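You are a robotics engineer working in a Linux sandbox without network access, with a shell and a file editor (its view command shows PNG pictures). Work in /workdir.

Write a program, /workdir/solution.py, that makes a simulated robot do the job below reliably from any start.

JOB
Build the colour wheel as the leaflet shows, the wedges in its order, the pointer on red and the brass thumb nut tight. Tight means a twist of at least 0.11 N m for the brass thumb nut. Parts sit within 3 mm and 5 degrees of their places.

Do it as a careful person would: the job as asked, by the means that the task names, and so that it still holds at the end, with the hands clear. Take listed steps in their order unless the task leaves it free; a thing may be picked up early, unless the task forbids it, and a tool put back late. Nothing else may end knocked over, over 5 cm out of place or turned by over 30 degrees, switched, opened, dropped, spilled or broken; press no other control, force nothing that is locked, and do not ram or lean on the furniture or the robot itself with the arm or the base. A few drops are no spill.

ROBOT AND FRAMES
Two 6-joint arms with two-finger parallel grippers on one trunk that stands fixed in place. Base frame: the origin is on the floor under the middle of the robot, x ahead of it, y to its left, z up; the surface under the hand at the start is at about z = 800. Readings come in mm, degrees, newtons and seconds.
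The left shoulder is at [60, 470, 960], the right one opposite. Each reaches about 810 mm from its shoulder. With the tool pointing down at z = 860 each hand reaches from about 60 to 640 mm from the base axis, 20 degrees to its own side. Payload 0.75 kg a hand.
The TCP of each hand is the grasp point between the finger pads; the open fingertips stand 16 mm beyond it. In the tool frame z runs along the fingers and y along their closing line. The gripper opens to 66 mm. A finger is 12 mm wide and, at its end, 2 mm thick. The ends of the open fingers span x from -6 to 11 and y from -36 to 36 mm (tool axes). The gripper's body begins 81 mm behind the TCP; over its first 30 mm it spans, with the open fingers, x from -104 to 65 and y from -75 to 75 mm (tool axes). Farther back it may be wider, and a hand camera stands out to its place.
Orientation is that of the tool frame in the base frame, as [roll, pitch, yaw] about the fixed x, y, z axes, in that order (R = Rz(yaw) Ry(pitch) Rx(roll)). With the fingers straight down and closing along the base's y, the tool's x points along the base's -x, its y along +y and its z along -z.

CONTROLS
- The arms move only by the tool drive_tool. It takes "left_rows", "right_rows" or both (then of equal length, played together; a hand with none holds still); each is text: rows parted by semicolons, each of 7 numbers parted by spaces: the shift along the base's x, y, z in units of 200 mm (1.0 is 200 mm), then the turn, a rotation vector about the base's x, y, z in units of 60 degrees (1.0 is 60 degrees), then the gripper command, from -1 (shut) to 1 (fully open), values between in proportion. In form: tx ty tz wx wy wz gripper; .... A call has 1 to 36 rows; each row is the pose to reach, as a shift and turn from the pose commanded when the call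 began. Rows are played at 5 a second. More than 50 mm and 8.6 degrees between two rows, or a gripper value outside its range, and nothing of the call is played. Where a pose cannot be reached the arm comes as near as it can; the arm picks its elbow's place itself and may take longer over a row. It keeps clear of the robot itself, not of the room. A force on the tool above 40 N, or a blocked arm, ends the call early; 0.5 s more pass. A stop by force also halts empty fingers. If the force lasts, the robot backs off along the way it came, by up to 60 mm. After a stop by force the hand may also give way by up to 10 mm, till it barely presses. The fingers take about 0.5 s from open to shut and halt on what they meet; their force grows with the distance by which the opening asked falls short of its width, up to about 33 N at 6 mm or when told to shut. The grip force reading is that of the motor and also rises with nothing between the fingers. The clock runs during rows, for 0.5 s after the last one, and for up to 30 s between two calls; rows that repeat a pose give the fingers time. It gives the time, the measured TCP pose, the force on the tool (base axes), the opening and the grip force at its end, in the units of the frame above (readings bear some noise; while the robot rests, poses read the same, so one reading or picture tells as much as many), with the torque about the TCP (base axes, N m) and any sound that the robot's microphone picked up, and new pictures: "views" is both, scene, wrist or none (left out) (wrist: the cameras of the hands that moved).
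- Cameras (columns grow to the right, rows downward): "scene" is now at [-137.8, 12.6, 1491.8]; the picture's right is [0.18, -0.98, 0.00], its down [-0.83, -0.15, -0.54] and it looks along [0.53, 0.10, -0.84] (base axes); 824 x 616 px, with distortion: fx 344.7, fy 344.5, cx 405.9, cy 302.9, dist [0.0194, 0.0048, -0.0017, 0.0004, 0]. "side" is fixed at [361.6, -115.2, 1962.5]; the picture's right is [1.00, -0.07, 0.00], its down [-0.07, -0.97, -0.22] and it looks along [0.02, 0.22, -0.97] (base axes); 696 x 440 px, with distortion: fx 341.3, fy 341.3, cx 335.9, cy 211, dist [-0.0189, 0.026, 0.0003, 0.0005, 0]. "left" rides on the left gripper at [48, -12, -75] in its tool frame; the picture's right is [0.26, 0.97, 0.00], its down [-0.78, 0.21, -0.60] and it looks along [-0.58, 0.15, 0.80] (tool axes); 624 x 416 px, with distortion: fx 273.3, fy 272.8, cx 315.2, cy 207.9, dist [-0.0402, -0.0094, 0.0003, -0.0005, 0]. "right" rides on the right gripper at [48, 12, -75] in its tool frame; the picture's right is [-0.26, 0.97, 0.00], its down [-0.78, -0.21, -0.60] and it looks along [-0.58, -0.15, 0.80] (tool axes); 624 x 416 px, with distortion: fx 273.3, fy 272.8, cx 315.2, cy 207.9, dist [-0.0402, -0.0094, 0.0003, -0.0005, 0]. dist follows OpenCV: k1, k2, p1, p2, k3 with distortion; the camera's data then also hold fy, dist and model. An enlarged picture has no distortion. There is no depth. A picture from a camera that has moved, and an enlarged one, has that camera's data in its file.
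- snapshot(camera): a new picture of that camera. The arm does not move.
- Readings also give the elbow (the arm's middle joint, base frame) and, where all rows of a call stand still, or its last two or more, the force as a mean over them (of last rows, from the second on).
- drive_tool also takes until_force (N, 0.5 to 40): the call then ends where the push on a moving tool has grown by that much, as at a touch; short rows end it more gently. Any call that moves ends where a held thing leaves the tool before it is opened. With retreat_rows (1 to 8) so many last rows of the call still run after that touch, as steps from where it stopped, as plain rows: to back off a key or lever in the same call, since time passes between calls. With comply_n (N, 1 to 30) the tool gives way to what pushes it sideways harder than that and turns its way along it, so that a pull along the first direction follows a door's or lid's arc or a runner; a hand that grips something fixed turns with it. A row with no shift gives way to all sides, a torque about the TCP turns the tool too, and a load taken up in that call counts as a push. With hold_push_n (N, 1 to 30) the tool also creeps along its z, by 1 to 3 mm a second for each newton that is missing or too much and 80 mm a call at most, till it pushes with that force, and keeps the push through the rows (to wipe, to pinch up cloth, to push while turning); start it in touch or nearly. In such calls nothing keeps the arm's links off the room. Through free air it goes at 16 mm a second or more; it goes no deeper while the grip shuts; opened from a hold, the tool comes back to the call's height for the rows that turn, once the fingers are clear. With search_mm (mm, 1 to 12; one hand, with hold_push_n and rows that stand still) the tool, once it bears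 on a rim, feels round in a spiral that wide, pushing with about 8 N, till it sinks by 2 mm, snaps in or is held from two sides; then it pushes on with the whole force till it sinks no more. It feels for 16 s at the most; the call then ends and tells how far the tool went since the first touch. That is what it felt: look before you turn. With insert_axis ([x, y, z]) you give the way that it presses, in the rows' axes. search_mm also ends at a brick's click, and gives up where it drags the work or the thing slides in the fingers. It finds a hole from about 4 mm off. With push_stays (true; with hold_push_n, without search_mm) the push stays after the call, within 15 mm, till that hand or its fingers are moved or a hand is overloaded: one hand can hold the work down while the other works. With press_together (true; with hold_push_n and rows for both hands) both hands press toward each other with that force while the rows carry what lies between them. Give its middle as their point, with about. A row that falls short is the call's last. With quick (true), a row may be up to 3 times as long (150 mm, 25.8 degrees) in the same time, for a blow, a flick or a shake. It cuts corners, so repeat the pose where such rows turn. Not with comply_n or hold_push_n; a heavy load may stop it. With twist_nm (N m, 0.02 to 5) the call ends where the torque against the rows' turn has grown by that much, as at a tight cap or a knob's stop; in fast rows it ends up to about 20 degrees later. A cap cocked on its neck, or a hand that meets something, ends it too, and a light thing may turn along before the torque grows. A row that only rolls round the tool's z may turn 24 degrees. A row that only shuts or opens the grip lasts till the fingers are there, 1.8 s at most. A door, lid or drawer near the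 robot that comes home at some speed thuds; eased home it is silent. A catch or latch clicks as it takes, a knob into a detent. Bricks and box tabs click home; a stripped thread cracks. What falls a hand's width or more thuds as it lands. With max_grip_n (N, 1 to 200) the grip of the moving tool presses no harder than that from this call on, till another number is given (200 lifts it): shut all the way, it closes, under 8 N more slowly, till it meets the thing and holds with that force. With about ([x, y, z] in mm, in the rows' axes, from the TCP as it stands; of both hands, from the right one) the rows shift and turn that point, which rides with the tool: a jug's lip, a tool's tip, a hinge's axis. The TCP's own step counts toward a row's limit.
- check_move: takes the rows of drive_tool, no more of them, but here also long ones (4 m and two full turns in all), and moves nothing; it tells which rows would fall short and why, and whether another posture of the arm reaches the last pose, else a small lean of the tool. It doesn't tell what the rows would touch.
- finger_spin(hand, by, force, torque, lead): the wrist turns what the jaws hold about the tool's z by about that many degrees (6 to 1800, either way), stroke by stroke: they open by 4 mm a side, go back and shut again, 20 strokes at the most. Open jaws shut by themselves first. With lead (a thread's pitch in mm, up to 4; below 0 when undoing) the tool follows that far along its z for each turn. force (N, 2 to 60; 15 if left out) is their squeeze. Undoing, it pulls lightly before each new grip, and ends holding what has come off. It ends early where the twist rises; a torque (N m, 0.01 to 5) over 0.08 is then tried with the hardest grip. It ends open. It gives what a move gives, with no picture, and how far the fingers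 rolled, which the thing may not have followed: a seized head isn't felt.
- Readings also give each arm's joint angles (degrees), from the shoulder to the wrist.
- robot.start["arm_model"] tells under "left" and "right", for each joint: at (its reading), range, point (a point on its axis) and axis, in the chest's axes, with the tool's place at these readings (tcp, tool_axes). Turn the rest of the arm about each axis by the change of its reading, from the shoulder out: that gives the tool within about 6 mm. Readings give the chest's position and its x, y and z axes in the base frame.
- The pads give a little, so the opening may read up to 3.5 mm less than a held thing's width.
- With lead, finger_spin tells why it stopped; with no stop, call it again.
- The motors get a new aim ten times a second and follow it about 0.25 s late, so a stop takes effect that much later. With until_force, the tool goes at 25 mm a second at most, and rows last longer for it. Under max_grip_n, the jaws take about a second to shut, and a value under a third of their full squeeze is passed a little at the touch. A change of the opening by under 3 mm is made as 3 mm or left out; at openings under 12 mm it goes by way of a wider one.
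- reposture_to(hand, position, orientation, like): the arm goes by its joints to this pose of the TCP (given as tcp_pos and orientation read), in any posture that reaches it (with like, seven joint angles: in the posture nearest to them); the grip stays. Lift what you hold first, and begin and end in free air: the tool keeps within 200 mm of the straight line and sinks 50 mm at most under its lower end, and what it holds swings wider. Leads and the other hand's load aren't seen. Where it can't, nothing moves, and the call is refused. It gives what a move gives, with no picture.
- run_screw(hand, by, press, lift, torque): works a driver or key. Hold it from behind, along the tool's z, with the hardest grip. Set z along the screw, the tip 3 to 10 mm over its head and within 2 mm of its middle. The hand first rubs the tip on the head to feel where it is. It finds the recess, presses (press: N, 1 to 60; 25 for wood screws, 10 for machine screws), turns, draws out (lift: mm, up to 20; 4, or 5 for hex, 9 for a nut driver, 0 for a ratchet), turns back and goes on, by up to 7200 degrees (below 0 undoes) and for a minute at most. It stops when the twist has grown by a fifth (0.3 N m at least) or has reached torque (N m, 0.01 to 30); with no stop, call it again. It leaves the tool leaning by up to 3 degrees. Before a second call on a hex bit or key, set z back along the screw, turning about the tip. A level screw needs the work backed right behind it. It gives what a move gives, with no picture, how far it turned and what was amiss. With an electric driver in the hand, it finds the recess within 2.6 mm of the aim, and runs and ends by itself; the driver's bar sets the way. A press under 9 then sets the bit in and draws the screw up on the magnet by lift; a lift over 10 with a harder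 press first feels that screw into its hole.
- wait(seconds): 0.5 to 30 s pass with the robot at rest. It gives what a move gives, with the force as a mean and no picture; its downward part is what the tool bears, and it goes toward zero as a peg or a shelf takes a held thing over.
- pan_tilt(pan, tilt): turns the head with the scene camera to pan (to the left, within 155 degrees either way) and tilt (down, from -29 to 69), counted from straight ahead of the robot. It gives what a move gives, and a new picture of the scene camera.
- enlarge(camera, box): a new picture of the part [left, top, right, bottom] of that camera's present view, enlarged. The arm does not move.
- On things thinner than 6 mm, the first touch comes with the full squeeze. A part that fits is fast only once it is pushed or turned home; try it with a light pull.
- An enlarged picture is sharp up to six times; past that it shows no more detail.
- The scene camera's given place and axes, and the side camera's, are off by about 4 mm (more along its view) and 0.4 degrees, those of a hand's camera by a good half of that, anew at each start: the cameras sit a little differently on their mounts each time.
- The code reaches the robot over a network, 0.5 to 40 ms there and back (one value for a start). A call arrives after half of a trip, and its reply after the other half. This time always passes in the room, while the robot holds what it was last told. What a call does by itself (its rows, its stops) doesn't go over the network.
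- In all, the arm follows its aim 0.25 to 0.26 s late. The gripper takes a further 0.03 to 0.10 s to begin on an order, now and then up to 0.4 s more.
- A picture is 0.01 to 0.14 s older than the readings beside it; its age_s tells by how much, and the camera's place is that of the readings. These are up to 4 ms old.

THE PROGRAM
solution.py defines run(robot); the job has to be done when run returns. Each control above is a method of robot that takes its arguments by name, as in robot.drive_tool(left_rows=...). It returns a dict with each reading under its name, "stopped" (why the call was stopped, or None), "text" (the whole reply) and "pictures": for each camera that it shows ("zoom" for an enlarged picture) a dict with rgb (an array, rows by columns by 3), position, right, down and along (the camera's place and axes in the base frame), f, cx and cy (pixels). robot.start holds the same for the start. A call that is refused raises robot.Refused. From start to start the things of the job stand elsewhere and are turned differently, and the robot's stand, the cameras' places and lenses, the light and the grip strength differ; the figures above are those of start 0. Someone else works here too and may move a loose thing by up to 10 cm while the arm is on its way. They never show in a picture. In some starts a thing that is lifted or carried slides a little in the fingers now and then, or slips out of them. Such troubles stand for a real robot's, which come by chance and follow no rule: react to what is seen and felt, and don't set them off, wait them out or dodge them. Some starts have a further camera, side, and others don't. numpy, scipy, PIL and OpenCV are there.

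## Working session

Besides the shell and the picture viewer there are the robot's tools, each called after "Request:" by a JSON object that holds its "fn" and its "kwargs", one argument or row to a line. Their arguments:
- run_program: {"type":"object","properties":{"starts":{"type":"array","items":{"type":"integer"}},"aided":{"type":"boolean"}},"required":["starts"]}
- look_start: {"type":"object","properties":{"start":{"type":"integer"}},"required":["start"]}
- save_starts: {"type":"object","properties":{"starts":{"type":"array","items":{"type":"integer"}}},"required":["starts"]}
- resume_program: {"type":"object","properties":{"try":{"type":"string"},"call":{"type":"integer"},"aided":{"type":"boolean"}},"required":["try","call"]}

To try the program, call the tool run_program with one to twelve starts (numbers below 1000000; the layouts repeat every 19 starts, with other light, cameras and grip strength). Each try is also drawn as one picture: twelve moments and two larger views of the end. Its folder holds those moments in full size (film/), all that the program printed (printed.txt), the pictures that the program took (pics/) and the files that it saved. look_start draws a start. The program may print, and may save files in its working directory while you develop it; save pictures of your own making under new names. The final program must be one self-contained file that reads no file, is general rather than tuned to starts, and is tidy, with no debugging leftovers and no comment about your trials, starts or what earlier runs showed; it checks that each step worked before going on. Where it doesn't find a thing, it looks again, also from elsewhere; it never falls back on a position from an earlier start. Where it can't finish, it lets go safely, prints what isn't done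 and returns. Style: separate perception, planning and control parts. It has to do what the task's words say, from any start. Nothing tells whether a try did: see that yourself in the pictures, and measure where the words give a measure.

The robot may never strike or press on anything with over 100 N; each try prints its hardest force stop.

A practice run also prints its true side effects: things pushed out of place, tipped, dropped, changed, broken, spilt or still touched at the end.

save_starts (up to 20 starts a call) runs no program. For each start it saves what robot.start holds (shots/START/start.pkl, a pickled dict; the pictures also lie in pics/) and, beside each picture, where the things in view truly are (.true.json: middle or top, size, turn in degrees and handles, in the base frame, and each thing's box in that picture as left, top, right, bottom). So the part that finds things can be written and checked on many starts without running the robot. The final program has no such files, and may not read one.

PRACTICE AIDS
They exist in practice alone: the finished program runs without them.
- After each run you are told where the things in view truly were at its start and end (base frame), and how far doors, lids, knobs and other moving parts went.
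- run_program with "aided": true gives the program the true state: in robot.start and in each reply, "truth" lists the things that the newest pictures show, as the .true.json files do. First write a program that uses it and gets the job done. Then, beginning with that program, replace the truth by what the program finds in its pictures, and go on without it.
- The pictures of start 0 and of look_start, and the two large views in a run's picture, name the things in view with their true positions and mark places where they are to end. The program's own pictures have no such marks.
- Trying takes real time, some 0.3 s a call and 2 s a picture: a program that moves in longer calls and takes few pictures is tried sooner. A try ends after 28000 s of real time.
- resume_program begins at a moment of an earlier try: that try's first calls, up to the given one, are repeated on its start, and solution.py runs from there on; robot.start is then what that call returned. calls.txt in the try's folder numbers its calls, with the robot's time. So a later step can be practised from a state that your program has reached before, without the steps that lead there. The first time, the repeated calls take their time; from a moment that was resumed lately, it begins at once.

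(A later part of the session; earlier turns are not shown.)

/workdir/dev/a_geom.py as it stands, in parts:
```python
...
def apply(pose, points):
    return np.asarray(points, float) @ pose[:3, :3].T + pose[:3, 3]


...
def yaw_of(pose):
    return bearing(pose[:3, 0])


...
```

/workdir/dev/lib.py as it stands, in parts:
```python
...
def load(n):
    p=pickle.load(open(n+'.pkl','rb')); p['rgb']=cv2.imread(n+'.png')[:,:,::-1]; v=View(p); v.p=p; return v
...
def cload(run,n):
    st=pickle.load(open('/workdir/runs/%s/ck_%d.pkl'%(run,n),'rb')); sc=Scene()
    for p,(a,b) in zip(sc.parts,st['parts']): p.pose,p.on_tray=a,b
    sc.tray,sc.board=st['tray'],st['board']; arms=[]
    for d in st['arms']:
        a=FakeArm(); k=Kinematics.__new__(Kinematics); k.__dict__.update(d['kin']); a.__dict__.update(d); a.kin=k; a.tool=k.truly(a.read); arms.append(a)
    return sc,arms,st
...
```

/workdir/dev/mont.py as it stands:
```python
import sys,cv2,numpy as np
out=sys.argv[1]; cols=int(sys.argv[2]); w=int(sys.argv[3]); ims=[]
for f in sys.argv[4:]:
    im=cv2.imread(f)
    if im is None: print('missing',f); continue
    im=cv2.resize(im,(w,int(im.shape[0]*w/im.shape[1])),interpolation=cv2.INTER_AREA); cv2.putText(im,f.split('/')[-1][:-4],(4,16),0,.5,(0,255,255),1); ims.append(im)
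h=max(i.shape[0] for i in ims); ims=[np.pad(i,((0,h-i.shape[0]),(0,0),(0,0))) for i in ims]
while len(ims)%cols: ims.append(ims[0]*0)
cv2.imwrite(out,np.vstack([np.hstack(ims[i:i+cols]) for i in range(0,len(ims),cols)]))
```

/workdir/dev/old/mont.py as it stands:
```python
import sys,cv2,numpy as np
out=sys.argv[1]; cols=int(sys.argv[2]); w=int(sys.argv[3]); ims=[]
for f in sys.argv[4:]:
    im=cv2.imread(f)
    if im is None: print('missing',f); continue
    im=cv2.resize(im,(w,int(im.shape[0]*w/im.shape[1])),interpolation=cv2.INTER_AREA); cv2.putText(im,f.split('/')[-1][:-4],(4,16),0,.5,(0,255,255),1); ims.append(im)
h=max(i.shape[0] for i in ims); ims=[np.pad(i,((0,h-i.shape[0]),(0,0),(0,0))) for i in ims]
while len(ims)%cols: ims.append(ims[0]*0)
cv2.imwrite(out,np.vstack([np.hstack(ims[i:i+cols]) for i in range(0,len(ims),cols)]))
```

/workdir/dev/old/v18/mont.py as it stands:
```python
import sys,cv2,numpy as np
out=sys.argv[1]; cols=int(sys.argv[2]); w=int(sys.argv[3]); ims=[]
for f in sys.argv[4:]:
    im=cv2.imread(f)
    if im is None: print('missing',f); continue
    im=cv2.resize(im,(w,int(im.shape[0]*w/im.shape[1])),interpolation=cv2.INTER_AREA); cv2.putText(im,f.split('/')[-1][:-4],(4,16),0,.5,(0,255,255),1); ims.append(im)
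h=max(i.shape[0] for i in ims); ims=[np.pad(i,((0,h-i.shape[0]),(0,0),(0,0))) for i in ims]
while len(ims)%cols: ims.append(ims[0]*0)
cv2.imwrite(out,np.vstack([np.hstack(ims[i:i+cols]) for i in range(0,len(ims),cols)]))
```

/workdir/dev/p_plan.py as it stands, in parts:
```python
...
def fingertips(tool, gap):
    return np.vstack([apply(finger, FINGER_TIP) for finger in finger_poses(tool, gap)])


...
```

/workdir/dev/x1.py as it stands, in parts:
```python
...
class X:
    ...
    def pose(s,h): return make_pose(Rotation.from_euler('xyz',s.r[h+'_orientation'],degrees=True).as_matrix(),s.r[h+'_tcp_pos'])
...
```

Request:
{"fn": "run_program", "kwargs": {
  "starts": [64,74,77,89,92,84,80,86]
}}

```text
start 64: the program ran to its end; ended at 800 s after 437 calls; force stops 0; side effects: none; picture: runs/028_start64/film.png
truly, at the start (base frame, mm): colour wheel base middle [316.0, -80.0, 843.0], turned -90.0 degrees; red wedge middle [247.0, -321.0, 820.0], turned -16.0 degrees; orange wedge middle [266.0, 86.0, 820.0], turned -65.0 degrees; yellow wedge middle [445.0, 178.0, 821.0], turned -104.0 degrees; green wedge middle [271.0, -230.0, 820.0], turned 170.0 degrees; teal wedge middle [436.0, 76.0, 821.0], turned 166.0 degrees; blue wedge middle [277.0, -497.0, 817.0], turned -128.0 degrees; purple wedge middle [248.0, 172.0, 820.0], turned 2.0 degrees; pink wedge middle [366.0, -228.0, 820.0], turned 170.0 degrees; grey hub middle [411.0, 329.0, 821.0], turned 121.0 degrees; white pointer middle [357.0, -382.0, 814.0], turned -111.0 degrees; brass thumb nut middle [294.0, 335.0, 808.0], turned 112.0 degrees; colour wheel work board middle [316.0, -80.0, 804.0], turned -90.0 degrees
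truly, at the end (base frame, mm): colour wheel base middle [314.0, -82.0, 843.0], turned -93.0 degrees; red wedge middle [380.0, -85.0, 835.0], turned -3.0 degrees; orange wedge middle [358.0, -131.0, 835.0], turned -48.0 degrees; yellow wedge middle [310.0, -148.0, 835.0], turned -93.0 degrees; green wedge middle [264.0, -126.0, 835.0], turned -138.0 degrees; teal wedge middle [247.0, -78.0, 835.0], turned 177.0 degrees; blue wedge middle [269.0, -32.0, 835.0], turned 132.0 degrees; purple wedge middle [317.0, -15.0, 835.0], turned 88.0 degrees; pink wedge middle [363.0, -37.0, 835.0], turned 42.0 degrees; grey hub middle [314.0, -82.0, 838.0], turned -32.0 degrees; white pointer middle [329.0, -82.0, 857.0], turned -94.0 degrees; brass thumb nut middle [314.0, -82.0, 871.0], turned 52.0 degrees
undone []

start 74: the program ran to its end; ended at 801 s after 469 calls; force stops 0; side effects: none; picture: runs/028_start74/film.png
truly, at the start (base frame, mm): colour wheel base middle [316.0, -30.0, 843.0], turned -90.0 degrees; red wedge middle [383.0, -440.0, 817.0], turned 93.0 degrees; orange wedge middle [271.0, 125.0, 820.0], turned -180.0 degrees; yellow wedge middle [374.0, 156.0, 820.0], turned -160.0 degrees; green wedge middle [389.0, -312.0, 820.0], turned 65.0 degrees; teal wedge middle [442.0, 315.0, 819.0], turned -86.0 degrees; blue wedge middle [242.0, -355.0, 820.0], turned 42.0 degrees; purple wedge middle [271.0, 230.0, 820.0], turned -10.0 degrees; pink wedge middle [303.0, -217.0, 820.0], turned 105.0 degrees; grey hub middle [235.0, 388.0, 819.0], turned 91.0 degrees; white pointer middle [354.0, -375.0, 814.0], turned -90.0 degrees; brass thumb nut middle [314.0, 350.0, 817.0], turned 28.0 degrees; colour wheel work board middle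 [316.0, -30.0, 804.0], turned -90.0 degrees
truly, at the end (base frame, mm): colour wheel base middle [313.0, -23.0, 843.0], turned -91.0 degrees; red wedge middle [380.0, -25.0, 835.0], turned -1.0 degrees; orange wedge middle [359.0, -71.0, 835.0], turned -46.0 degrees; yellow wedge middle [312.0, -90.0, 835.0], turned -91.0 degrees; green wedge middle [265.0, -69.0, 835.0], turned -136.0 degrees; teal wedge middle [247.0, -22.0, 835.0], turned 179.0 degrees; blue wedge middle [267.0, 25.0, 835.0], turned 134.0 degrees; purple wedge middle [315.0, 43.0, 835.0], turned 89.0 degrees; pink wedge middle [362.0, 23.0, 835.0], turned 43.0 degrees; grey hub middle [314.0, -23.0, 838.0], turned -58.0 degrees; white pointer middle [330.0, -23.0, 857.0], turned -91.0 degrees; brass thumb nut middle [313.0, -23.0, 871.0], turned 163.0 degrees
The red does not sit in its place.
undone []

start 77: the program ran to its end; ended at 1361 s after 716 calls; force stops 0; side effects: none; picture: runs/028_start77/film.png
truly, at the start (base frame, mm): colour wheel base middle [516.0, -130.0, 843.0], turned -90.0 degrees; red wedge middle [590.0, -386.0, 820.0], turned 45.0 degrees; orange wedge middle [424.0, 38.0, 820.0], turned 87.0 degrees; yellow wedge middle [641.0, 124.0, 821.0], turned 107.0 degrees; green wedge middle [481.0, -295.0, 820.0], turned -15.0 degrees; teal wedge middle [576.0, 48.0, 820.0], turned -87.0 degrees; blue wedge middle [434.0, -401.0, 820.0], turned -142.0 degrees; purple wedge middle [508.0, 239.0, 820.0], turned 51.0 degrees; pink wedge middle [584.0, -287.0, 820.0], turned 15.0 degrees; grey hub middle [420.0, 212.0, 823.0], turned -179.0 degrees; white pointer middle [561.0, -540.0, 810.0], turned -104.0 degrees; brass thumb nut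 middle [638.0, 203.0, 812.0], turned -66.0 degrees; colour wheel work board middle [516.0, -130.0, 804.0], turned -90.0 degrees
truly, at the end (base frame, mm): colour wheel base middle [516.0, -130.0, 843.0], turned -90.0 degrees; red wedge middle [590.0, -386.0, 820.0], turned 45.0 degrees; orange wedge middle [424.0, 38.0, 820.0], turned 87.0 degrees; yellow wedge middle [641.0, 124.0, 821.0], turned 107.0 degrees; green wedge middle [481.0, -295.0, 820.0], turned -15.0 degrees; teal wedge middle [576.0, 48.0, 820.0], turned -87.0 degrees; blue wedge middle [434.0, -401.0, 820.0], turned -142.0 degrees; purple wedge middle [508.0, 239.0, 820.0], turned 51.0 degrees; pink wedge middle [584.0, -287.0, 820.0], turned 15.0 degrees; grey hub middle [420.0, 212.0, 823.0], turned -179.0 degrees; white pointer middle [561.0, -540.0, 810.0], turned -104.0 degrees; brass thumb nut middle [638.0, 203.0, 812.0], turned -66.0 degrees
 is not where it was
Trying again: the base is not where it was
Trying again: the base is not where it was
Trying again: the base is not where it was
Trying again: the base is not where it was
Trying again: the base is not where it was
Trying again: the base is not where it was
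Trying again: the base is not where it was
Trying again: the base is not where it was
Trying again: the base is not where it was
Trying again: the base is not where it was
Trying again: the base is not where it was
Trying again: the base is not where it was
Trying again: the base is not where it was
Trying again: the base is not where it was
Trying again: the base is not where it was
Trying again: the base is not where it was
Trying again: the base is not where it was
Trying again: the base is not where it was
Trying again: the base is not where it was
Trying again: the base is not where it was
Trying again: the base is not where it was
Trying again: the base is not where it was
Trying again: the base is not where it was
Trying again: the base is not where it was
Trying again: the base is not where it was
Trying again: the base is not where it was
Trying again: the base is not where it was
Trying again: the base is not where it was
Trying again: the base is not where it was
Trying again: the base is not where it was
Trying again: the base is not where it was
Trying again: the base is not where it was
Trying again: the base is not where it was
Trying again: the base is not where it was
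Trying again: the base is not where it was
Trying again: the base is not where it was
Trying again: the base is not where it was
Trying again: the base is not where it was
Trying again: the base is not where it was
Trying again: the base is not where it was
Trying again: the base is not where it was
Trying again: the base is not where it was
Trying again: the base is not where it was
Trying again: the base is not where it was
Trying again: the base is not where it was
Trying again: the base is not where it was
Trying again: the base is not where it was
Trying again: the base is not where it was
Trying again: the base is not where it was
Trying again: the base is not where it was
Trying again: the base is not where it was
Trying again: the base is not where it was
undone ['put on the red', 'put on the orange', 'put on the yellow', 'put on the green', 'put on the teal', 'put on the blue', 'put on the purple', 'put on the pink', 'put on the hub', 'put on the pointer', 'put on the nut', 'tighten the nut']

start 89: the program ran to its end; ended at 966 s after 518 calls; force stops 0; side effects: none; picture: runs/028_start89/film.png
truly, at the start (base frame, mm): colour wheel base middle [516.0, -30.0, 843.0], turned -90.0 degrees; red wedge middle [646.0, -192.0, 818.0], turned -154.0 degrees; orange wedge middle [423.0, 160.0, 820.0], turned 13.0 degrees; yellow wedge middle [568.0, 230.0, 820.0], turned -10.0 degrees; green wedge middle [471.0, -180.0, 820.0], turned 170.0 degrees; teal wedge middle [643.0, 123.0, 821.0], turned 89.0 degrees; blue wedge middle [471.0, -325.0, 820.0], turned 86.0 degrees; purple wedge middle [500.0, 218.0, 820.0], turned -177.0 degrees; pink wedge middle [566.0, -178.0, 820.0], turned 170.0 degrees; grey hub middle [487.0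, 311.0, 823.0], turned -18.0 degrees; white pointer middle [549.0, -402.0, 814.0], turned 6.0 degrees; brass thumb nut middle [639.0, 282.0, 814.0], turned -72.0 degrees; colour wheel work board middle [516.0, -30.0, 804.0], turned -90.0 degrees
truly, at the end (base frame, mm): colour wheel base middle [514.0, -37.0, 843.0], turned -94.0 degrees; red wedge middle [580.0, -41.0, 835.0], turned -4.0 degrees; orange wedge middle [557.0, -87.0, 835.0], turned -49.0 degrees; yellow wedge middle [509.0, -103.0, 835.0], turned -94.0 degrees; green wedge middle [463.0, -81.0, 835.0], turned -139.0 degrees; teal wedge middle [447.0, -33.0, 835.0], turned 176.0 degrees; blue wedge middle [469.0, 13.0, 835.0], turned 131.0 degrees; purple wedge middle [518.0, 30.0, 835.0], turned 86.0 degrees; pink wedge middle [563.0, 7.0, 835.0], turned 41.0 degrees; grey hub middle [513.0, -37.0, 838.0], turned -97.0 degrees; white pointer middle [529.0, -38.0, 857.0], turned -94.0 degrees; brass thumb nut middle [514.0, -37.0, 871.0], turned 43.0 degrees
undone []

start 92: the program ran to its end; ended at 939 s after 532 calls; force stops 0; side effects: none; picture: runs/028_start92/film.png
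truly, at the start (base frame, mm): colour wheel base middle [466.0, 20.0, 843.0], turned -90.0 degrees; red wedge middle [471.0, -390.0, 818.0], turned 76.0 degrees; orange wedge middle [421.0, 175.0, 820.0], turned 180.0 degrees; yellow wedge middle [552.0, 276.0, 820.0], turned 18.0 degrees; green wedge middle [421.0, -130.0, 820.0], turned 170.0 degrees; teal wedge middle [495.0, 193.0, 820.0], turned 81.0 degrees; blue wedge middle [382.0, -296.0, 820.0], turned 146.0 degrees; purple wedge middle [380.0, 265.0, 820.0], turned 13.0 degrees; pink wedge middle [516.0, -128.0, 820.0], turned 170.0 degrees; grey hub middle [471.0, 380.0, 823.0], turned -110.0 degrees; white pointer middle [547.0, -401.0, 811.0], turned -169.0 degrees; brass thumb nut middle [389.0, 366.0, 817.0], turned -8.0 degrees; colour wheel work board middle [466.0, 20.0, 804.0], turned -90.0 degrees
truly, at the end (base frame, mm): colour wheel base middle [464.0, 23.0, 843.0], turned -98.0 degrees; red wedge middle [530.0, 14.0, 835.0], turned -8.0 degrees; orange wedge middle [504.0, -30.0, 835.0], turned -53.0 degrees; yellow wedge middle [455.0, -43.0, 835.0], turned -98.0 degrees; green wedge middle [412.0, -17.0, 835.0], turned -143.0 degrees; teal wedge middle [398.0, 32.0, 835.0], turned 173.0 degrees; blue wedge middle [424.0, 77.0, 835.0], turned 127.0 degrees; purple wedge middle [473.0, 89.0, 835.0], turned 82.0 degrees; pink wedge middle [517.0, 63.0, 835.0], turned 37.0 degrees; grey hub middle [465.0, 23.0, 838.0], turned -32.0 degrees; white pointer middle [480.0, 22.0, 857.0], turned -96.0 degrees; brass thumb nut middle [464.0, 23.0, 871.0], turned 56.0 degrees
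undone []

start 84: the program ran to its end; ended at 934 s after 533 calls; force stops 0; side effects: none; picture: runs/028_start84/film.png
truly, at the start (base frame, mm): colour wheel base middle [465.0, 60.0, 843.0], turned -90.0 degrees; red wedge middle [545.0, -190.0, 820.0], turned -86.0 degrees; orange wedge middle [409.0, 217.0, 820.0], turned 147.0 degrees; yellow wedge middle [544.0, 318.0, 820.0], turned 25.0 degrees; green wedge middle [421.0, -91.0, 820.0], turned 170.0 degrees; teal wedge middle [562.0, 217.0, 820.0], turned 107.0 degrees; blue wedge middle [435.0, -218.0, 820.0], turned -76.0 degrees; purple wedge middle [419.0, 319.0, 820.0], turned -10.0 degrees; pink wedge middle [516.0, -88.0, 820.0], turned 170.0 degrees; grey hub middle [582.0, 446.0, 822.0], turned 60.0 degrees; white pointer middle [516.0, -298.0, 814.0], turned 83.0 degrees; brass thumb nut middle [364.0, 470.0, 809.0], turned 146.0 degrees; colour wheel work board middle [465.0, 60.0, 804.0], turned -90.0 degrees
truly, at the end (base frame, mm): colour wheel base middle [451.0, 66.0, 843.0], turned -98.0 degrees; red wedge middle [517.0, 57.0, 835.0], turned -8.0 degrees; orange wedge middle [492.0, 13.0, 835.0], turned -53.0 degrees; yellow wedge middle [443.0, 0.0, 835.0], turned -98.0 degrees; green wedge middle [399.0, 25.0, 835.0], turned -143.0 degrees; teal wedge middle [386.0, 74.0, 835.0], turned 173.0 degrees; blue wedge middle [411.0, 119.0, 835.0], turned 127.0 degrees; purple wedge middle [460.0, 132.0, 835.0], turned 82.0 degrees; pink wedge middle [504.0, 106.0, 835.0], turned 38.0 degrees; grey hub middle [452.0, 65.0, 838.0], turned -9.0 degrees; white pointer middle [468.0, 63.0, 857.0], turned -97.0 degrees; brass thumb nut middle [451.0, 66.0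, 871.0], turned -2.0 degrees
Trying again: the right arm stopped early: stopped in row 1 (right hand): the held thing left the tool; the commanded pose is now the measured one
A part has slipped from the fingers.
undone []

start 80: the program ran to its end; ended at 1195 s after 651 calls; force stops 1, the hardest at 40 N; side effects: none; picture: runs/028_start80/film.png
truly, at the start (base frame, mm): colour wheel base middle [516.0, -30.0, 843.0], turned -90.0 degrees; red wedge middle [540.0, -448.0, 816.0], turned 34.0 degrees; orange wedge middle [437.0, 134.0, 820.0], turned -78.0 degrees; yellow wedge middle [639.0, 118.0, 821.0], turned 87.0 degrees; green wedge middle [471.0, -180.0, 820.0], turned 170.0 degrees; teal wedge middle [539.0, 129.0, 820.0], turned 0.0 degrees; blue wedge middle [421.0, -358.0, 820.0], turned 37.0 degrees; purple wedge middle [471.0, 230.0, 820.0], turned -10.0 degrees; pink wedge middle [566.0, -178.0, 820.0], turned 170.0 degrees; grey hub middle [625.0, 358.0, 823.0], turned 41.0 degrees; white pointer middle [629.0, -339.0, 814.0], turned 164.0 degrees; brass thumb nut middle [641.0, 266.0, 812.0], turned -64.0 degrees; colour wheel work board middle [516.0, -30.0, 804.0], turned -90.0 degrees
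truly, at the end (base frame, mm): colour wheel base middle [490.0, -58.0, 843.0], turned -107.0 degrees; red wedge middle [554.0, -77.0, 835.0], turned -17.0 degrees; orange wedge middle [522.0, -117.0, 835.0], turned -62.0 degrees; yellow wedge middle [472.0, -122.0, 835.0], turned -107.0 degrees; green wedge middle [432.0, -90.0, 835.0], turned -152.0 degrees; teal wedge middle [427.0, -38.0, 835.0], turned 163.0 degrees; blue wedge middle [459.0, 2.0, 835.0], turned 118.0 degrees; purple wedge middle [511.0, 7.0, 835.0], turned 73.0 degrees; pink wedge middle [549.0, -27.0, 835.0], turned 28.0 degrees; grey hub middle [491.0, -58.0, 838.0], turned -31.0 degrees; white pointer middle [634.0, -329.0, 811.0], turned -179.0 degrees; brass thumb nut middle [641.0, 266.0, 812.0], turned -64.0 degrees
Trying again: the fingers missed the pointer
Trying again: the right arm stopped early: stopped in row 5 (right hand): the held thing left the tool; the commanded pose is now the measured one
A part has slipped from the fingers.
Trying again: the fingers missed the pointer
Trying again: the fingers missed the pointer
Trying again: the fingers missed the pointer
Trying again: the right arm stopped early: stopped in row 8 (right hand): the force on the tool passed its limit at 40 N (the readings are from after the stop); the commanded pose is now the measured one
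Trying again: the fingers missed the pointer
Trying again: the fingers missed the pointer
Trying again: the fingers missed the pointer
Trying again: the fingers missed the pointer
Trying again: the fingers missed the pointer
Trying again: the fingers missed the pointer
Trying again: the fingers missed the pointer
undone ['put on the pointer', 'put on the nut', 'tighten the nut']

start 86: the program ran to its end; ended at 914 s after 509 calls; force stops 0; side effects: none; picture: runs/028_start86/film.png
truly, at the start (base frame, mm): colour wheel base middle [417.0, -135.0, 843.0], turned -89.0 degrees; red wedge middle [487.0, -380.0, 820.0], turned -79.0 degrees; orange wedge middle [320.0, 217.0, 820.0], turned 61.0 degrees; yellow wedge middle [340.0, 27.0, 820.0], turned 179.0 degrees; green wedge middle [374.0, -285.0, 820.0], turned 171.0 degrees; teal wedge middle [435.0, 20.0, 820.0], turned -119.0 degrees; blue wedge middle [385.0, -465.0, 820.0], turned -177.0 degrees; purple wedge middle [434.0, 169.0, 820.0], turned -57.0 degrees; pink wedge middle [506.0, -294.0, 820.0], turned 61.0 degrees; grey hub middle [534.0, 204.0, 822.0], turned -124.0 degrees; white pointer middle [493.0, -464.0, 814.0], turned 107.0 degrees; brass thumb nut middle [412.0, 243.0, 817.0], turned 126.0 degrees; colour wheel work board middle [417.0, -135.0, 804.0], turned -89.0 degrees
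truly, at the end (base frame, mm): colour wheel base middle [412.0, -139.0, 843.0], turned -98.0 degrees; red wedge middle [478.0, -148.0, 835.0], turned -8.0 degrees; orange wedge middle [453.0, -192.0, 835.0], turned -52.0 degrees; yellow wedge middle [404.0, -205.0, 835.0], turned -98.0 degrees; green wedge middle [359.0, -179.0, 835.0], turned -143.0 degrees; teal wedge middle [346.0, -130.0, 835.0], turned 172.0 degrees; blue wedge middle [372.0, -86.0, 835.0], turned 128.0 degrees; purple wedge middle [421.0, -73.0, 835.0], turned 82.0 degrees; pink wedge middle [465.0, -98.0, 835.0], turned 37.0 degrees; grey hub middle [412.0, -139.0, 838.0], turned 78.0 degrees; white pointer middle [428.0, -141.0, 857.0], turned -98.0 degrees; brass thumb nut middle [412.0, -139.0, 871.0], turned -128.0 degrees
undone []
```

```bash
cd /workdir; f(){ cut -c1-170 runs/028_start$1/log.txt | grep -v -e '^survey' -e neighbour -e TRUE; }; f 77 | head -32; cd runs/028_start77; python3 ../../dev/mont.py /workdir/v/m.png 3 640 $(ls d00[1-6]*.jpg)
```

```text
CHECKPOINT 0 get_ready t 0.0 cpu 1
1 wheel 0.97 479 [ 504.8 -137.4  825.4] yaw -0.2
board [ 504.  -136.8  806.9] -0.20885505721312186 0.6216755661346437
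mount 0.5220466 [-2.   0.2  3.5]
2 tray l 0.96 353 [ 8.8 15.8 -5.8] [-2.2  5.7  3. ] t 23.2
TROUBLE the base is not where it was
CHECKPOINT 11 recover t 23.2 cpu 2
CHECKPOINT 13 get_ready t 26.8 cpu 2
3 wheel 0.97 478 [ 505.  -137.4  825.5] yaw -0.2
board [ 504.3 -136.6  806.6] -0.2935006742693548 0.5857580749775289
mount 0.5223769 [-2.   0.2  3.5]
4 tray l 0.96 356 [ 8.7 15.7 -5.8] [-2.2  5.7  3. ] t 47.8
TROUBLE the base is not where it was
CHECKPOINT 24 recover t 47.8 cpu 3
CHECKPOINT 26 get_ready t 51.4 cpu 3
5 wheel 0.97 478 [ 505.  -137.4  825.4] yaw -0.2
board [ 504.2 -136.9  806.6] -0.19922773985115869 0.6210316408932615
mount 0.52134717 [-2.   0.2  3.5]
6 tray l 0.96 354 [ 8.4 15.8 -5.5] [-2.2  5.7  3. ] t 72.6
TROUBLE the base is not where it was
CHECKPOINT 37 recover t 72.6 cpu 4
CHECKPOINT 39 get_ready t 76.2 cpu 4
7 wheel 0.97 477 [ 505.  -137.4  825.4] yaw -0.2
board [ 504.3 -137.1  806.5] -0.17443171419113288 0.6273578355235452
mount 0.5210392 [-2.   0.2  3.5]
8 tray l 0.96 354 [ 8.7 16.  -5.4] [-2.2  5.7  3.1] t 97.3
TROUBLE the base is not where it was
CHECKPOINT 50 recover t 97.3 cpu 5
CHECKPOINT 52 get_ready t 100.9 cpu 5
9 wheel 0.97 477 [ 505.  -137.4  825.4] yaw -0.2
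board [ 504.2 -137.   806.6] -0.1940026725599938 0.6300796964296287
mount 0.5250954 [-2.   0.2  3.5]
```

View /workdir/v/m.png

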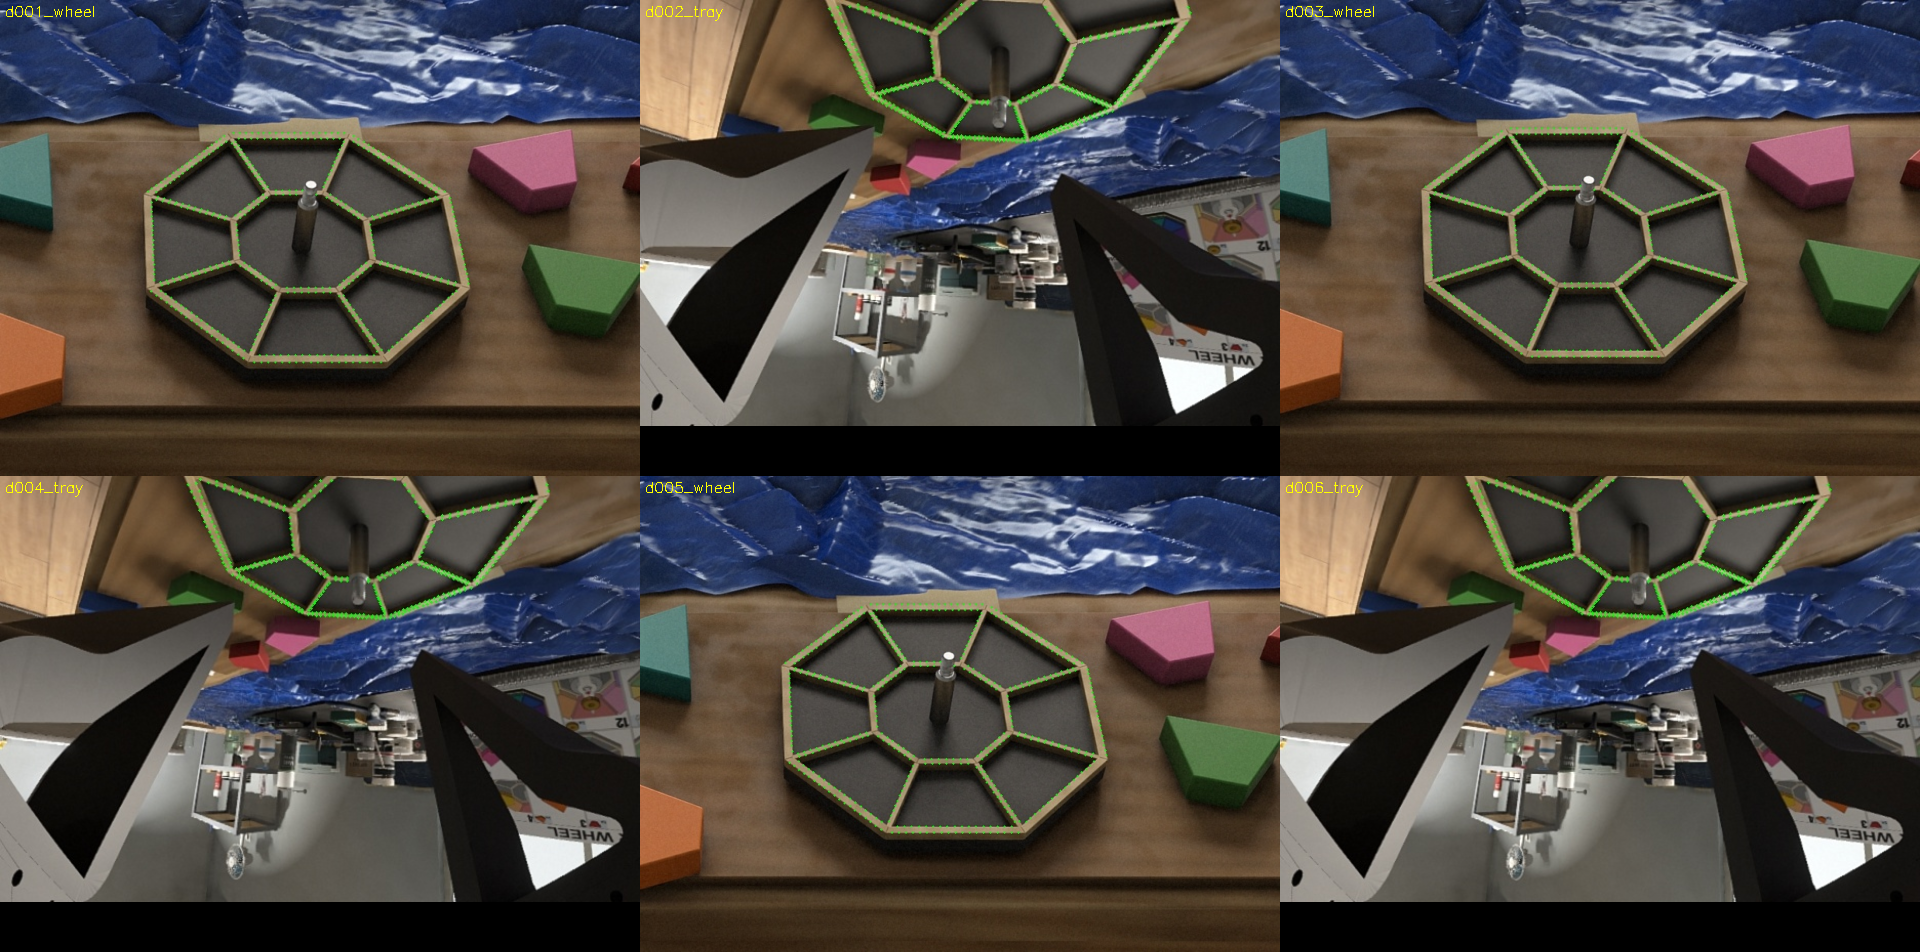

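```bash
cd /workdir; f(){ cut -c1-170 runs/028_start$1/log.txt | grep -v -e '^survey' -e neighbour -e TRUE -e SEAT -e wheel -e ^board; }; f 80 | sed -n '/plan hub/,$p' | head -120
```

```text
== plan hub left 2.6 take lean 30 gap 66 seat
116 part hub 0.98/0.98 [623.9 350.4 823.6] tilt 1.4 [ 0.2 -0.9  2.6] [ 0.6  2.  -0. ]
117 part hub 0.99/0.99 [624.7 350.2 823.4] tilt 1.6 [ 0.8 -0.2 -0.2] [ 0.3 -2.9 -0. ]
   at [-0.7  0.6  0.2] [ 0.1  0.2 -0.2] F [-12.1, 2.9, 2.5]
   shut 48.8 50.0 26.0
118 held 0.97/0.97 37 [ 1.8  0.3 14.4] [0.5 0.3 0.3] [0.3 2.6 0.2] gap 48.8
CHECKPOINT 323 place t 638.3 cpu 41
== plan hub left 2.0  seat
119 tray l 0.72 149 [-0.9  2.8 -0.9] [0.4 1.  0.7] t 644.2
120 held 0.92/0.92 35 [ 1.7  0.1 13.9] [-0.1 -0.2 -0.6] [-0.1 -1.6 -0.1] gap 48.8
121 tray l 0.77 184 [-1.3 -0.9  0.2] [ 0.1 -0.8 -0.6] t 652.3
   at [ 0.1  1.1 -0.5] [ 0.3 -0.1  0.1] F [7.9, -9.2, -2.8]
122 held 0.92/0.92 35 [ 1.7  0.1 13.8] [-0.  -0.  -0.1] [ 0.2 -0.4  0.1] gap 48.8
123 tray l 0.76 176 [ 0.  -0.1  0.2] [ 0.3 -0.2 -0.1] t 656.0
   at [ 0.3 -0.3  1.5] [-0.1 -0.4  0. ] F [18.2, -21.2, -0.7]
   at [-0.1 -0.3 -1.9] [ 0.  -0.2  0. ] F [5.0, -6.0, 4.2]
   at [ 0.6 -0.1  1.4] [-0.2 -0.3  0. ] F [1.5, -1.7, 4.6]
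   at [ 0.8 -0.4  4.8] [-0.2 -0.3 -0.1] F [1.3, -1.8, 6.7]
   at [ 1.1 -1.4  8.6] [-0.9 -0.3  0.3] F [-16.3, 18.6, 6.2]
124 tray l 0.71 296 [-0.1 -0.3  0.1] [-0.2 -0.1  0.1] t 676.7
CHECKPOINT 343 <lambda> t 676.7 cpu 44
== plan pointer right 7.7 take lean 23 gap 42 spot [ 512.  -296.6  822.8] tilt 15
126 part pointer 0.74/0.74 [ 618.  -333.3  813.7] tilt 27.7 [-3.8 -5.6 -7.3] [-4.4  1.8 -1.8]
127 part pointer 0.74/0.74 [ 619.2 -331.7  812.1] tilt 27.4 [ 1.2  1.6 -1.6] [ 0.7 -0.3  0. ]
   at [ 1.7 -2.3  8.7] [-0.3 -0.5 -0.6] F [-24.6, -4.1, 0.4]
   shut 0.0 30.0 13.4
TROUBLE the fingers missed the pointer
CHECKPOINT 353 recover t 699.5 cpu 46
CHECKPOINT 369 <lambda> t 708.1 cpu 60
== plan pointer right 9.4 take lean 39 gap 33 spot [ 471.9 -376.7  822.6] tilt 15
143 part pointer 0.78/0.78 [ 616.5 -336.5  808.5] tilt 23.4 [-2.7 -4.7 -3.6] [ 0.7 -4.   2.4]
144 part pointer 0.77/0.77 [ 616.4 -335.4  807.8] tilt 22.8 [-0.1  1.  -0.7] [-1.1 -0.7  0.4]
   at [-0.5  0.9 -0.1] [ 0.   0.1 -0. ] F [-6.7, -0.6, 2.4]
   shut 11.0 15.0 26.1
   STOP 378 drive_tool stopped in row 5 (right hand): the held thing left the tool; the commanded pose is now the measured one
TROUBLE the right arm stopped early: stopped in row 5 (right hand): the held thing left the tool; the commanded pose is now the measured one
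CHECKPOINT 378 recover t 739.8 cpu 62
CHECKPOINT 395 <lambda> t 749.2 cpu 74
== plan pointer right 6.9 take lean 28 gap 42 spot [ 431.8 -316.6  822.6] tilt 15
160 part pointer 0.78/0.78 [ 618.8 -324.2  812.2] tilt 24.3 [  0.2   9.6 -11. ] [1.5 5.7 2.4]
161 part pointer 0.79/0.79 [ 619.9 -321.1  810. ] tilt 24.0 [ 1.1  3.1 -2.2] [ 0.9 -0.2  0.2]
   at [ 3.2 -4.8  9.7] [ 0.5 -0.8 -0.8] F [-1.0, 0.0, 5.5]
   shut 0.0 30.0 13.7
TROUBLE the fingers missed the pointer
CHECKPOINT 404 recover t 779.5 cpu 76
CHECKPOINT 420 <lambda> t 788.1 cpu 89
== plan pointer right 11.1 take lean 20 gap 42 spot [ 471.8 -336.6  822.8] tilt 15
177 part pointer 0.74/0.74 [ 619.5 -321.5  813. ] tilt 27.2 [-0.5 -0.4  3. ] [0.2 3.2 1.3]
178 part pointer 0.73/0.73 [ 620.7 -320.5  810.9] tilt 27.4 [ 1.2  1.1 -2.1] [0.4 0.3 0.1]
   at [-0.5 -5.   9.2] [-0.   0.3 -1.1] F [2.8, -0.7, 9.6]
   shut 0.0 30.0 18.2
TROUBLE the fingers missed the pointer
CHECKPOINT 429 recover t 818.5 cpu 91
CHECKPOINT 445 <lambda> t 827.1 cpu 104
== plan pointer right 13.6 take lean 32 gap 30 spot [ 431.8 -376.4  822.6] tilt 15
194 part pointer 0.81/0.81 [ 619.6 -321.9  810.4] tilt 23.4 [-1.2 -1.4 -0.6] [-1.  -4.1 -1.4]
195 part pointer 0.77/0.77 [ 620.7 -320.   808.6] tilt 23.2 [ 1.1  1.9 -1.8] [ 0.2 -0.2  0. ]
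   at [ 2.6 -7.8  8.1] [ 0.4 -0.1 -0.8] F [-9.2, -1.7, 6.1]
   shut 0.0 18.0 20.5
TROUBLE the fingers missed the pointer
CHECKPOINT 454 recover t 858.1 cpu 106
CHECKPOINT 471 <lambda> t 867.6 cpu 119
== plan pointer right 11.8 take lean 30 gap 33 spot [ 451.2 -256.4  822.6] tilt 15
211 part pointer 0.75/0.75 [ 620.7 -320.4  809.9] tilt 30.5 [ 0.  -0.4  1.3] [0.3 7.3 4. ]
== plan pointer right 15.0 take lean 41 gap 42 spot [ 431.1 -396.4  822.8] tilt 15
212 part pointer 0.70/0.70 [ 616.8 -321.2  807.9] tilt 28.2 [-3.9 -0.9 -2. ] [ 1.1 -2.2 -0.2]
213 part pointer 0.78/0.78 [ 617.  -317.7  807.6] tilt 26.9 [ 0.2  3.5 -0.3] [ 0.  -1.3 -0. ]
   STOP 479 drive_tool stopped in row 8 (right hand): the force on the tool passed its limit at 40 N (the readings are from after the stop); the commanded pose is now the
TROUBLE the right arm stopped early: stopped in row 8 (right hand): the force on the tool passed its limit at 40 N (the readings are from after the stop); the commanded p
CHECKPOINT 479 recover t 903.9 cpu 122
CHECKPOINT 492 <lambda> t 913.2 cpu 131
== plan pointer right 14.5 take lean 33 gap 30 spot [ 451.5 -198.4  822.6] tilt 15
227 part pointer 0.76/0.76 [ 619.  -320.7  809.1] tilt 28.4 [ 1.9 -3.   1.5] [-0.1  1.5 -0.4]
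228 part pointer 0.77/0.77 [ 620.2 -319.5  808.4] tilt 28.2 [ 1.3  1.2 -0.7] [ 0.5 -0.1  0.1]
   at [ 1.8 -5.5  8.3] [ 0.2 -0.2 -0.2] F [5.4, -0.1, 6.0]
   shut 0.0 18.0 17.9
TROUBLE the fingers missed the pointer
CHECKPOINT 501 recover t 939.0 cpu 133
CHECKPOINT 516 <lambda> t 948.7 cpu 143
== plan pointer right 15.1 take lean 29 gap 33 spot [ 511.8 -357.1  822.6] tilt 15
243 part pointer 0.74/0.74 [ 620.8 -321.1  809.8] tilt 29.4 [ 0.6 -1.7  1.4] [-1.8  1.  -2.2]
244 part pointer 0.84/0.84 [ 620.7 -320.1  808.3] tilt 29.7 [-0.1  1.1 -1.5] [0.3 0.3 0.2]
   at [ 2.  -2.8  6.6] [ 0.3  0.  -0.2] F [3.5, 0.0, 4.4]
   shut 0.0 15.0 20.0
TROUBLE the fingers missed the pointer
CHECKPOINT 525 recover t 977.1 cpu 145
CHECKPOINT 539 <lambda> t 986.1 cpu 156
== plan pointer right 17.4 take lean 32 gap 42 spot [ 471.8 -357.7  822.8] tilt 15
259 part pointer 0.81/0.81 [ 617.4 -322.2  809.4] tilt 27.5 [-3.4 -2.1  1.1] [ 5.4 -1.6  9.7]
260 part pointer 0.76/0.76 [ 617.9 -321.   806.9] tilt 27.7 [ 0.5  1.2 -2.5] [0.2 0.3 0.3]
   at [ 2.7 -9.4 13.2] [ 0.5 -0.3 -0.8] F [12.4, -0.2, 6.3]
   shut 0.0 30.0 16.1
TROUBLE the fingers missed the pointer
CHECKPOINT 548 recover t 1014.6 cpu 157
CHECKPOINT 562 <lambda> t 1023.2 cpu 169
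== plan pointer right 21.7 take lean 38 gap 42 spot [ 471.8 -357.6  822.8] tilt 15
275 part pointer 0.81/0.81 [ 617.2 -322.8  807.8] tilt 28.2 [-0.7 -1.8  0.9] [-0.1  0.4 -0.1]
276 part pointer 0.79/0.79 [ 618.2 -321.1  807. ] tilt 28.1 [ 1.   1.8 -0.8] [ 0.3 -0.1  0.2]
   at [  2.8 -11.3  13.8] [ 0.3  0.2 -0.9] F [-27.4, -1.9, 3.8]
   shut 0.0 30.0 13.4
TROUBLE the fingers missed the pointer
CHECKPOINT 571 recover t 1051.8 cpu 171
CHECKPOINT 585 <lambda> t 1060.3 cpu 182
== plan pointer right 24.6 take lean 38 gap 42 spot [ 471.5 -277.5  822.8] tilt 15
291 part pointer 0.81/0.81 [ 617.6 -322.7  807.4] tilt 28.3 [-0.6 -1.6  0.4] [-0.2  0.2 -0.1]
292 part pointer 0.77/0.77 [ 618.1 -321.2  806.7] tilt 28.2 [ 0.4  1.5 -0.7] [ 0.2 -0.1  0.1]
   at [ 3.  -9.  13.6] [ 0.2 -0.1 -0.9] F [-10.2, -2.3, 6.2]
   shut 0.0 30.0 18.4
TROUBLE the fingers missed the pointer
CHECKPOINT 594 recover t 1089.2 cpu 184
CHECKPOINT 608 <lambda> t 1097.8 cpu 195
== plan pointer right 27.5 take lean 38 gap 42 spot [ 471.7 -317.6  822.8] tilt 15
307 part pointer 0.81/0.81 [ 617.4 -322.7  807.9] tilt 28.2 [-0.7 -1.4  1.2] [-0.2  0.  -0.1]
308 part pointer 0.77/0.77 [ 618.1 -320.8  806.8] tilt 28.0 [ 0.7  1.8 -1.1] [-0.  -0.3  0.1]
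   at [ 2.3 -8.2 13.6] [ 0.2  0.2 -0.7] F [-14.5, -1.6, 4.8]
   shut 0.0 30.0 18.7
TROUBLE the fingers missed the pointer
CHECKPOINT 617 recover t 1126.3 cpu 197
CHECKPOINT 631 <lambda> t 1134.9 cpu 208
== plan pointer right 30.4 take lean 17 gap 42 spot [ 431.6 -297.6  822.8] tilt 15
```

```bash
cd /workdir/runs/028_start80; python3 - <<'E'
import cv2,numpy as np,pickle,glob
ims=[]
for n in (126,127,144,161,195,260):
    d=pickle.load(open(glob.glob('d%03d*.pkl'%n)[0],'rb')); im=cv2.imread(glob.glob('d%03d*.jpg'%n)[0]); ims.append(im)
cv2.imwrite('/workdir/v/m.png',np.vstack([np.hstack(ims[:3]),np.hstack(ims[3:])]))
E
grep -h -m3 '^board' log.txt; python3 - <<'E'
import json,glob
for f in glob.glob('/workdir/shots/4/pics/*scene*.true.json'):
    for t in json.load(open(f))['things']:
        if 'pointer' in t['name'] or 'board' in t['name']: print(t)
E
```

```text
board [512.1 -36.6 804.3] -0.03173934757394734 0.5971138224999325
board [512.3 -36.6 804.1] -0.06517730739688825 0.5912920989252574
board [511.7 -36.6 804.8] 0.02578217234920512 0.597651102207794
{'name': 'white pointer', 'centre': [629.0, -339.0, 814.0], 'size': [30.0, 100.0, 10.0], 'yaw': 164.0, 'tilt': 27, 'foot_top_z': [797.0, 831.0], 'box': [543, 203, 588, 214]}
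{'name': 'colour wheel work board', 'centre': [516.0, -30.0, 804.0], 'size': [800.0, 224.0, 9.0], 'yaw': -90.0, 'tilt': 0, 'foot_top_z': [800.0, 809.0], 'box': [249, 202, 627, 289]}
```

View /workdir/v/m.png

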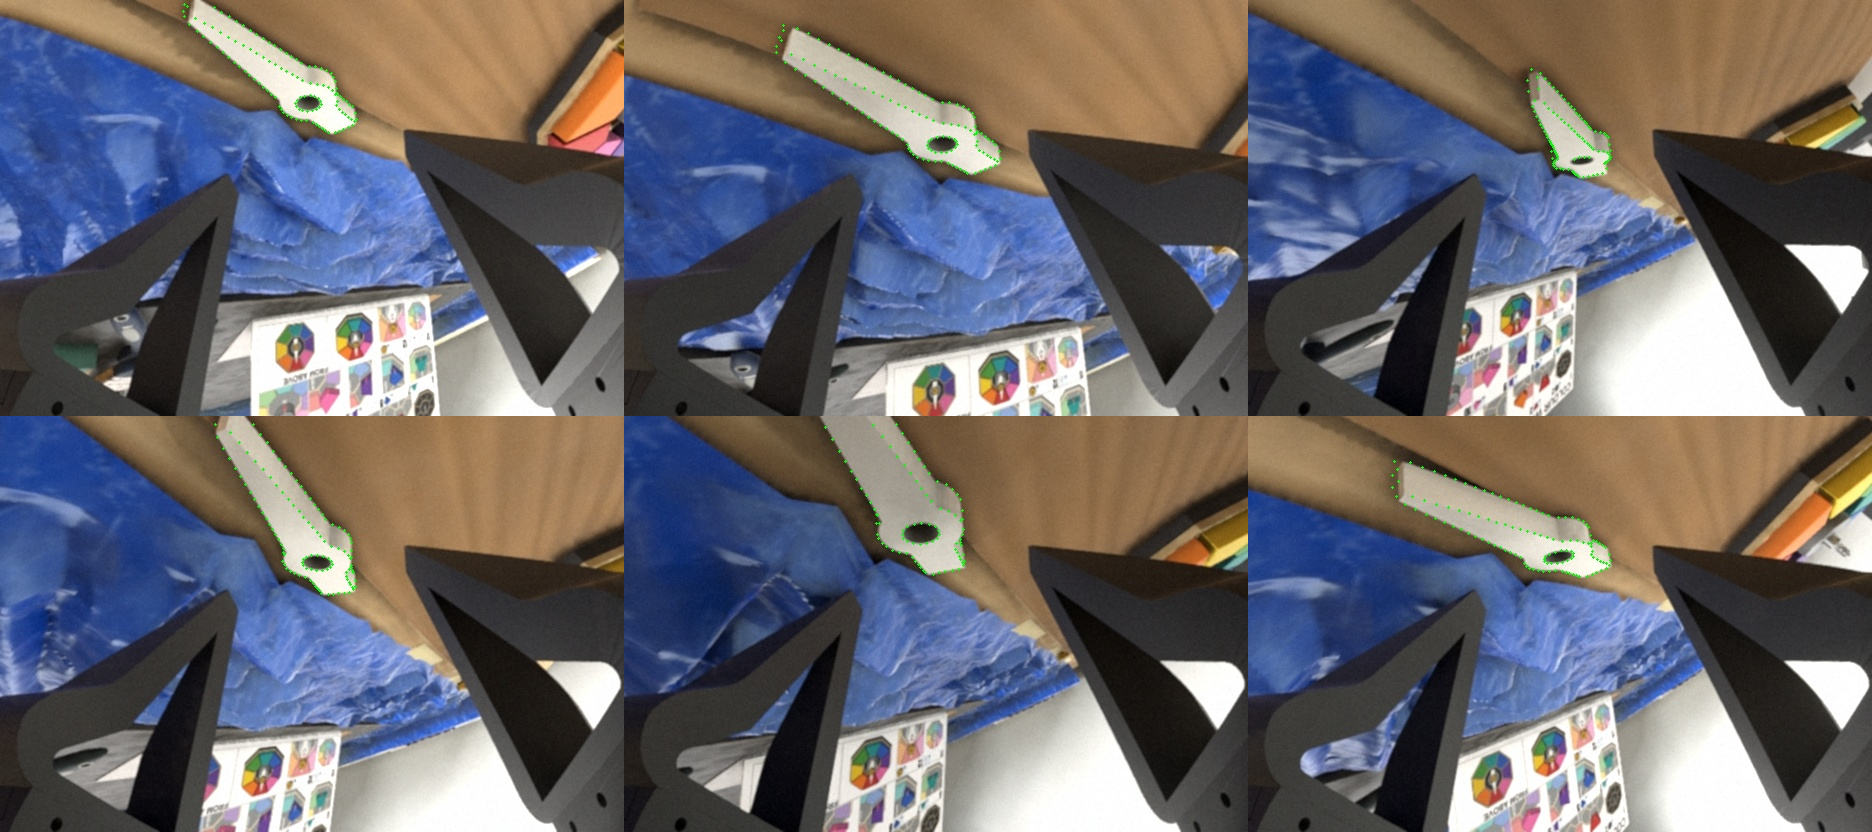

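```bash
cd /workdir/dev; cat > t39.py <<'E'
from lib import *
for n,gap,true in ((353,42,[629,-339,814]),(404,42,[634,-329,811]),(429,42,[634,-329,811]),(454,30,[634,-329,811]),(501,30,[634,-329,811]),(525,33,[634,-329,811]),(548,42,[634,-329,811]),(571,42,[634,-329,811]),(594,42,[634,-329,811])):
    sc,arms,st=cload('028_start80',n); p=sc.parts[-2]; a=arms[1]
    off=np.array(true)-apply(p.pose,[16,0,0]); tips=fingertips(a.tool,gap)+off
    c=apply(p.pose,p.solid.corners)+off
    print(n,'off',off.round(0),'yaw %.0f'%yaw_of(p.pose),'pitch %.0f'%np.degrees(np.arcsin(p.pose[2,0])),'tips',*[t[t[:,2].argmin()].round(0) for t in (tips[:4],tips[4:])],'low',c[c[:,2].argmin()].round(0),'xmax %.0f'%c[:,0].max(),'tip',(apply(p.pose,[66,0,0])+off).round(0))
E
python3 t39.py
```

```text
353 off [13.  8. -1.] yaw -102 pitch 9 tips [ 618. -312.  821.] [ 648. -342.  812.] low [ 645. -293.  798.] xmax 649 tip [ 619. -387.  821.]
404 off [17.  8. -1.] yaw -101 pitch 7 tips [ 621. -311.  818.] [ 661. -327.  811.] low [ 650. -283.  797.] xmax 654 tip [ 624. -378.  817.]
429 off [16.  7. -2.] yaw -99 pitch 7 tips [ 618. -303.  819.] [ 649. -332.  808.] low [ 648. -282.  796.] xmax 652 tip [ 626. -378.  817.]
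454 off [16.  7.  0.] yaw -101 pitch 7 tips [ 633. -297.  815.] [ 662. -307.  807.] low [ 650. -283.  797.] xmax 654 tip [ 624. -378.  817.]
501 off [16.  6.  1.] yaw -97 pitch 6 tips [ 627. -290.  816.] [ 656. -300.  808.] low [ 646. -281.  797.] xmax 651 tip [ 628. -378.  817.]
525 off [16.  7.  0.] yaw -99 pitch 8 tips [ 651. -350.  811.] [ 619. -339.  820.] low [ 647. -282.  795.] xmax 652 tip [ 626. -378.  818.]
548 off [16.  8.  3.] yaw -89 pitch 2 tips [ 616. -312.  831.] [ 651. -332.  813.] low [ 645. -313.  799.] xmax 649 tip [ 635. -379.  813.]
571 off [16.  8.  3.] yaw -89 pitch 2 tips [ 615. -313.  830.] [ 649. -332.  811.] low [ 645. -313.  799.] xmax 649 tip [ 635. -379.  813.]
594 off [16.  8.  4.] yaw -89 pitch 2 tips [ 618. -312.  832.] [ 653. -331.  814.] low [ 645. -313.  799.] xmax 649 tip [ 635. -379.  813.]
```

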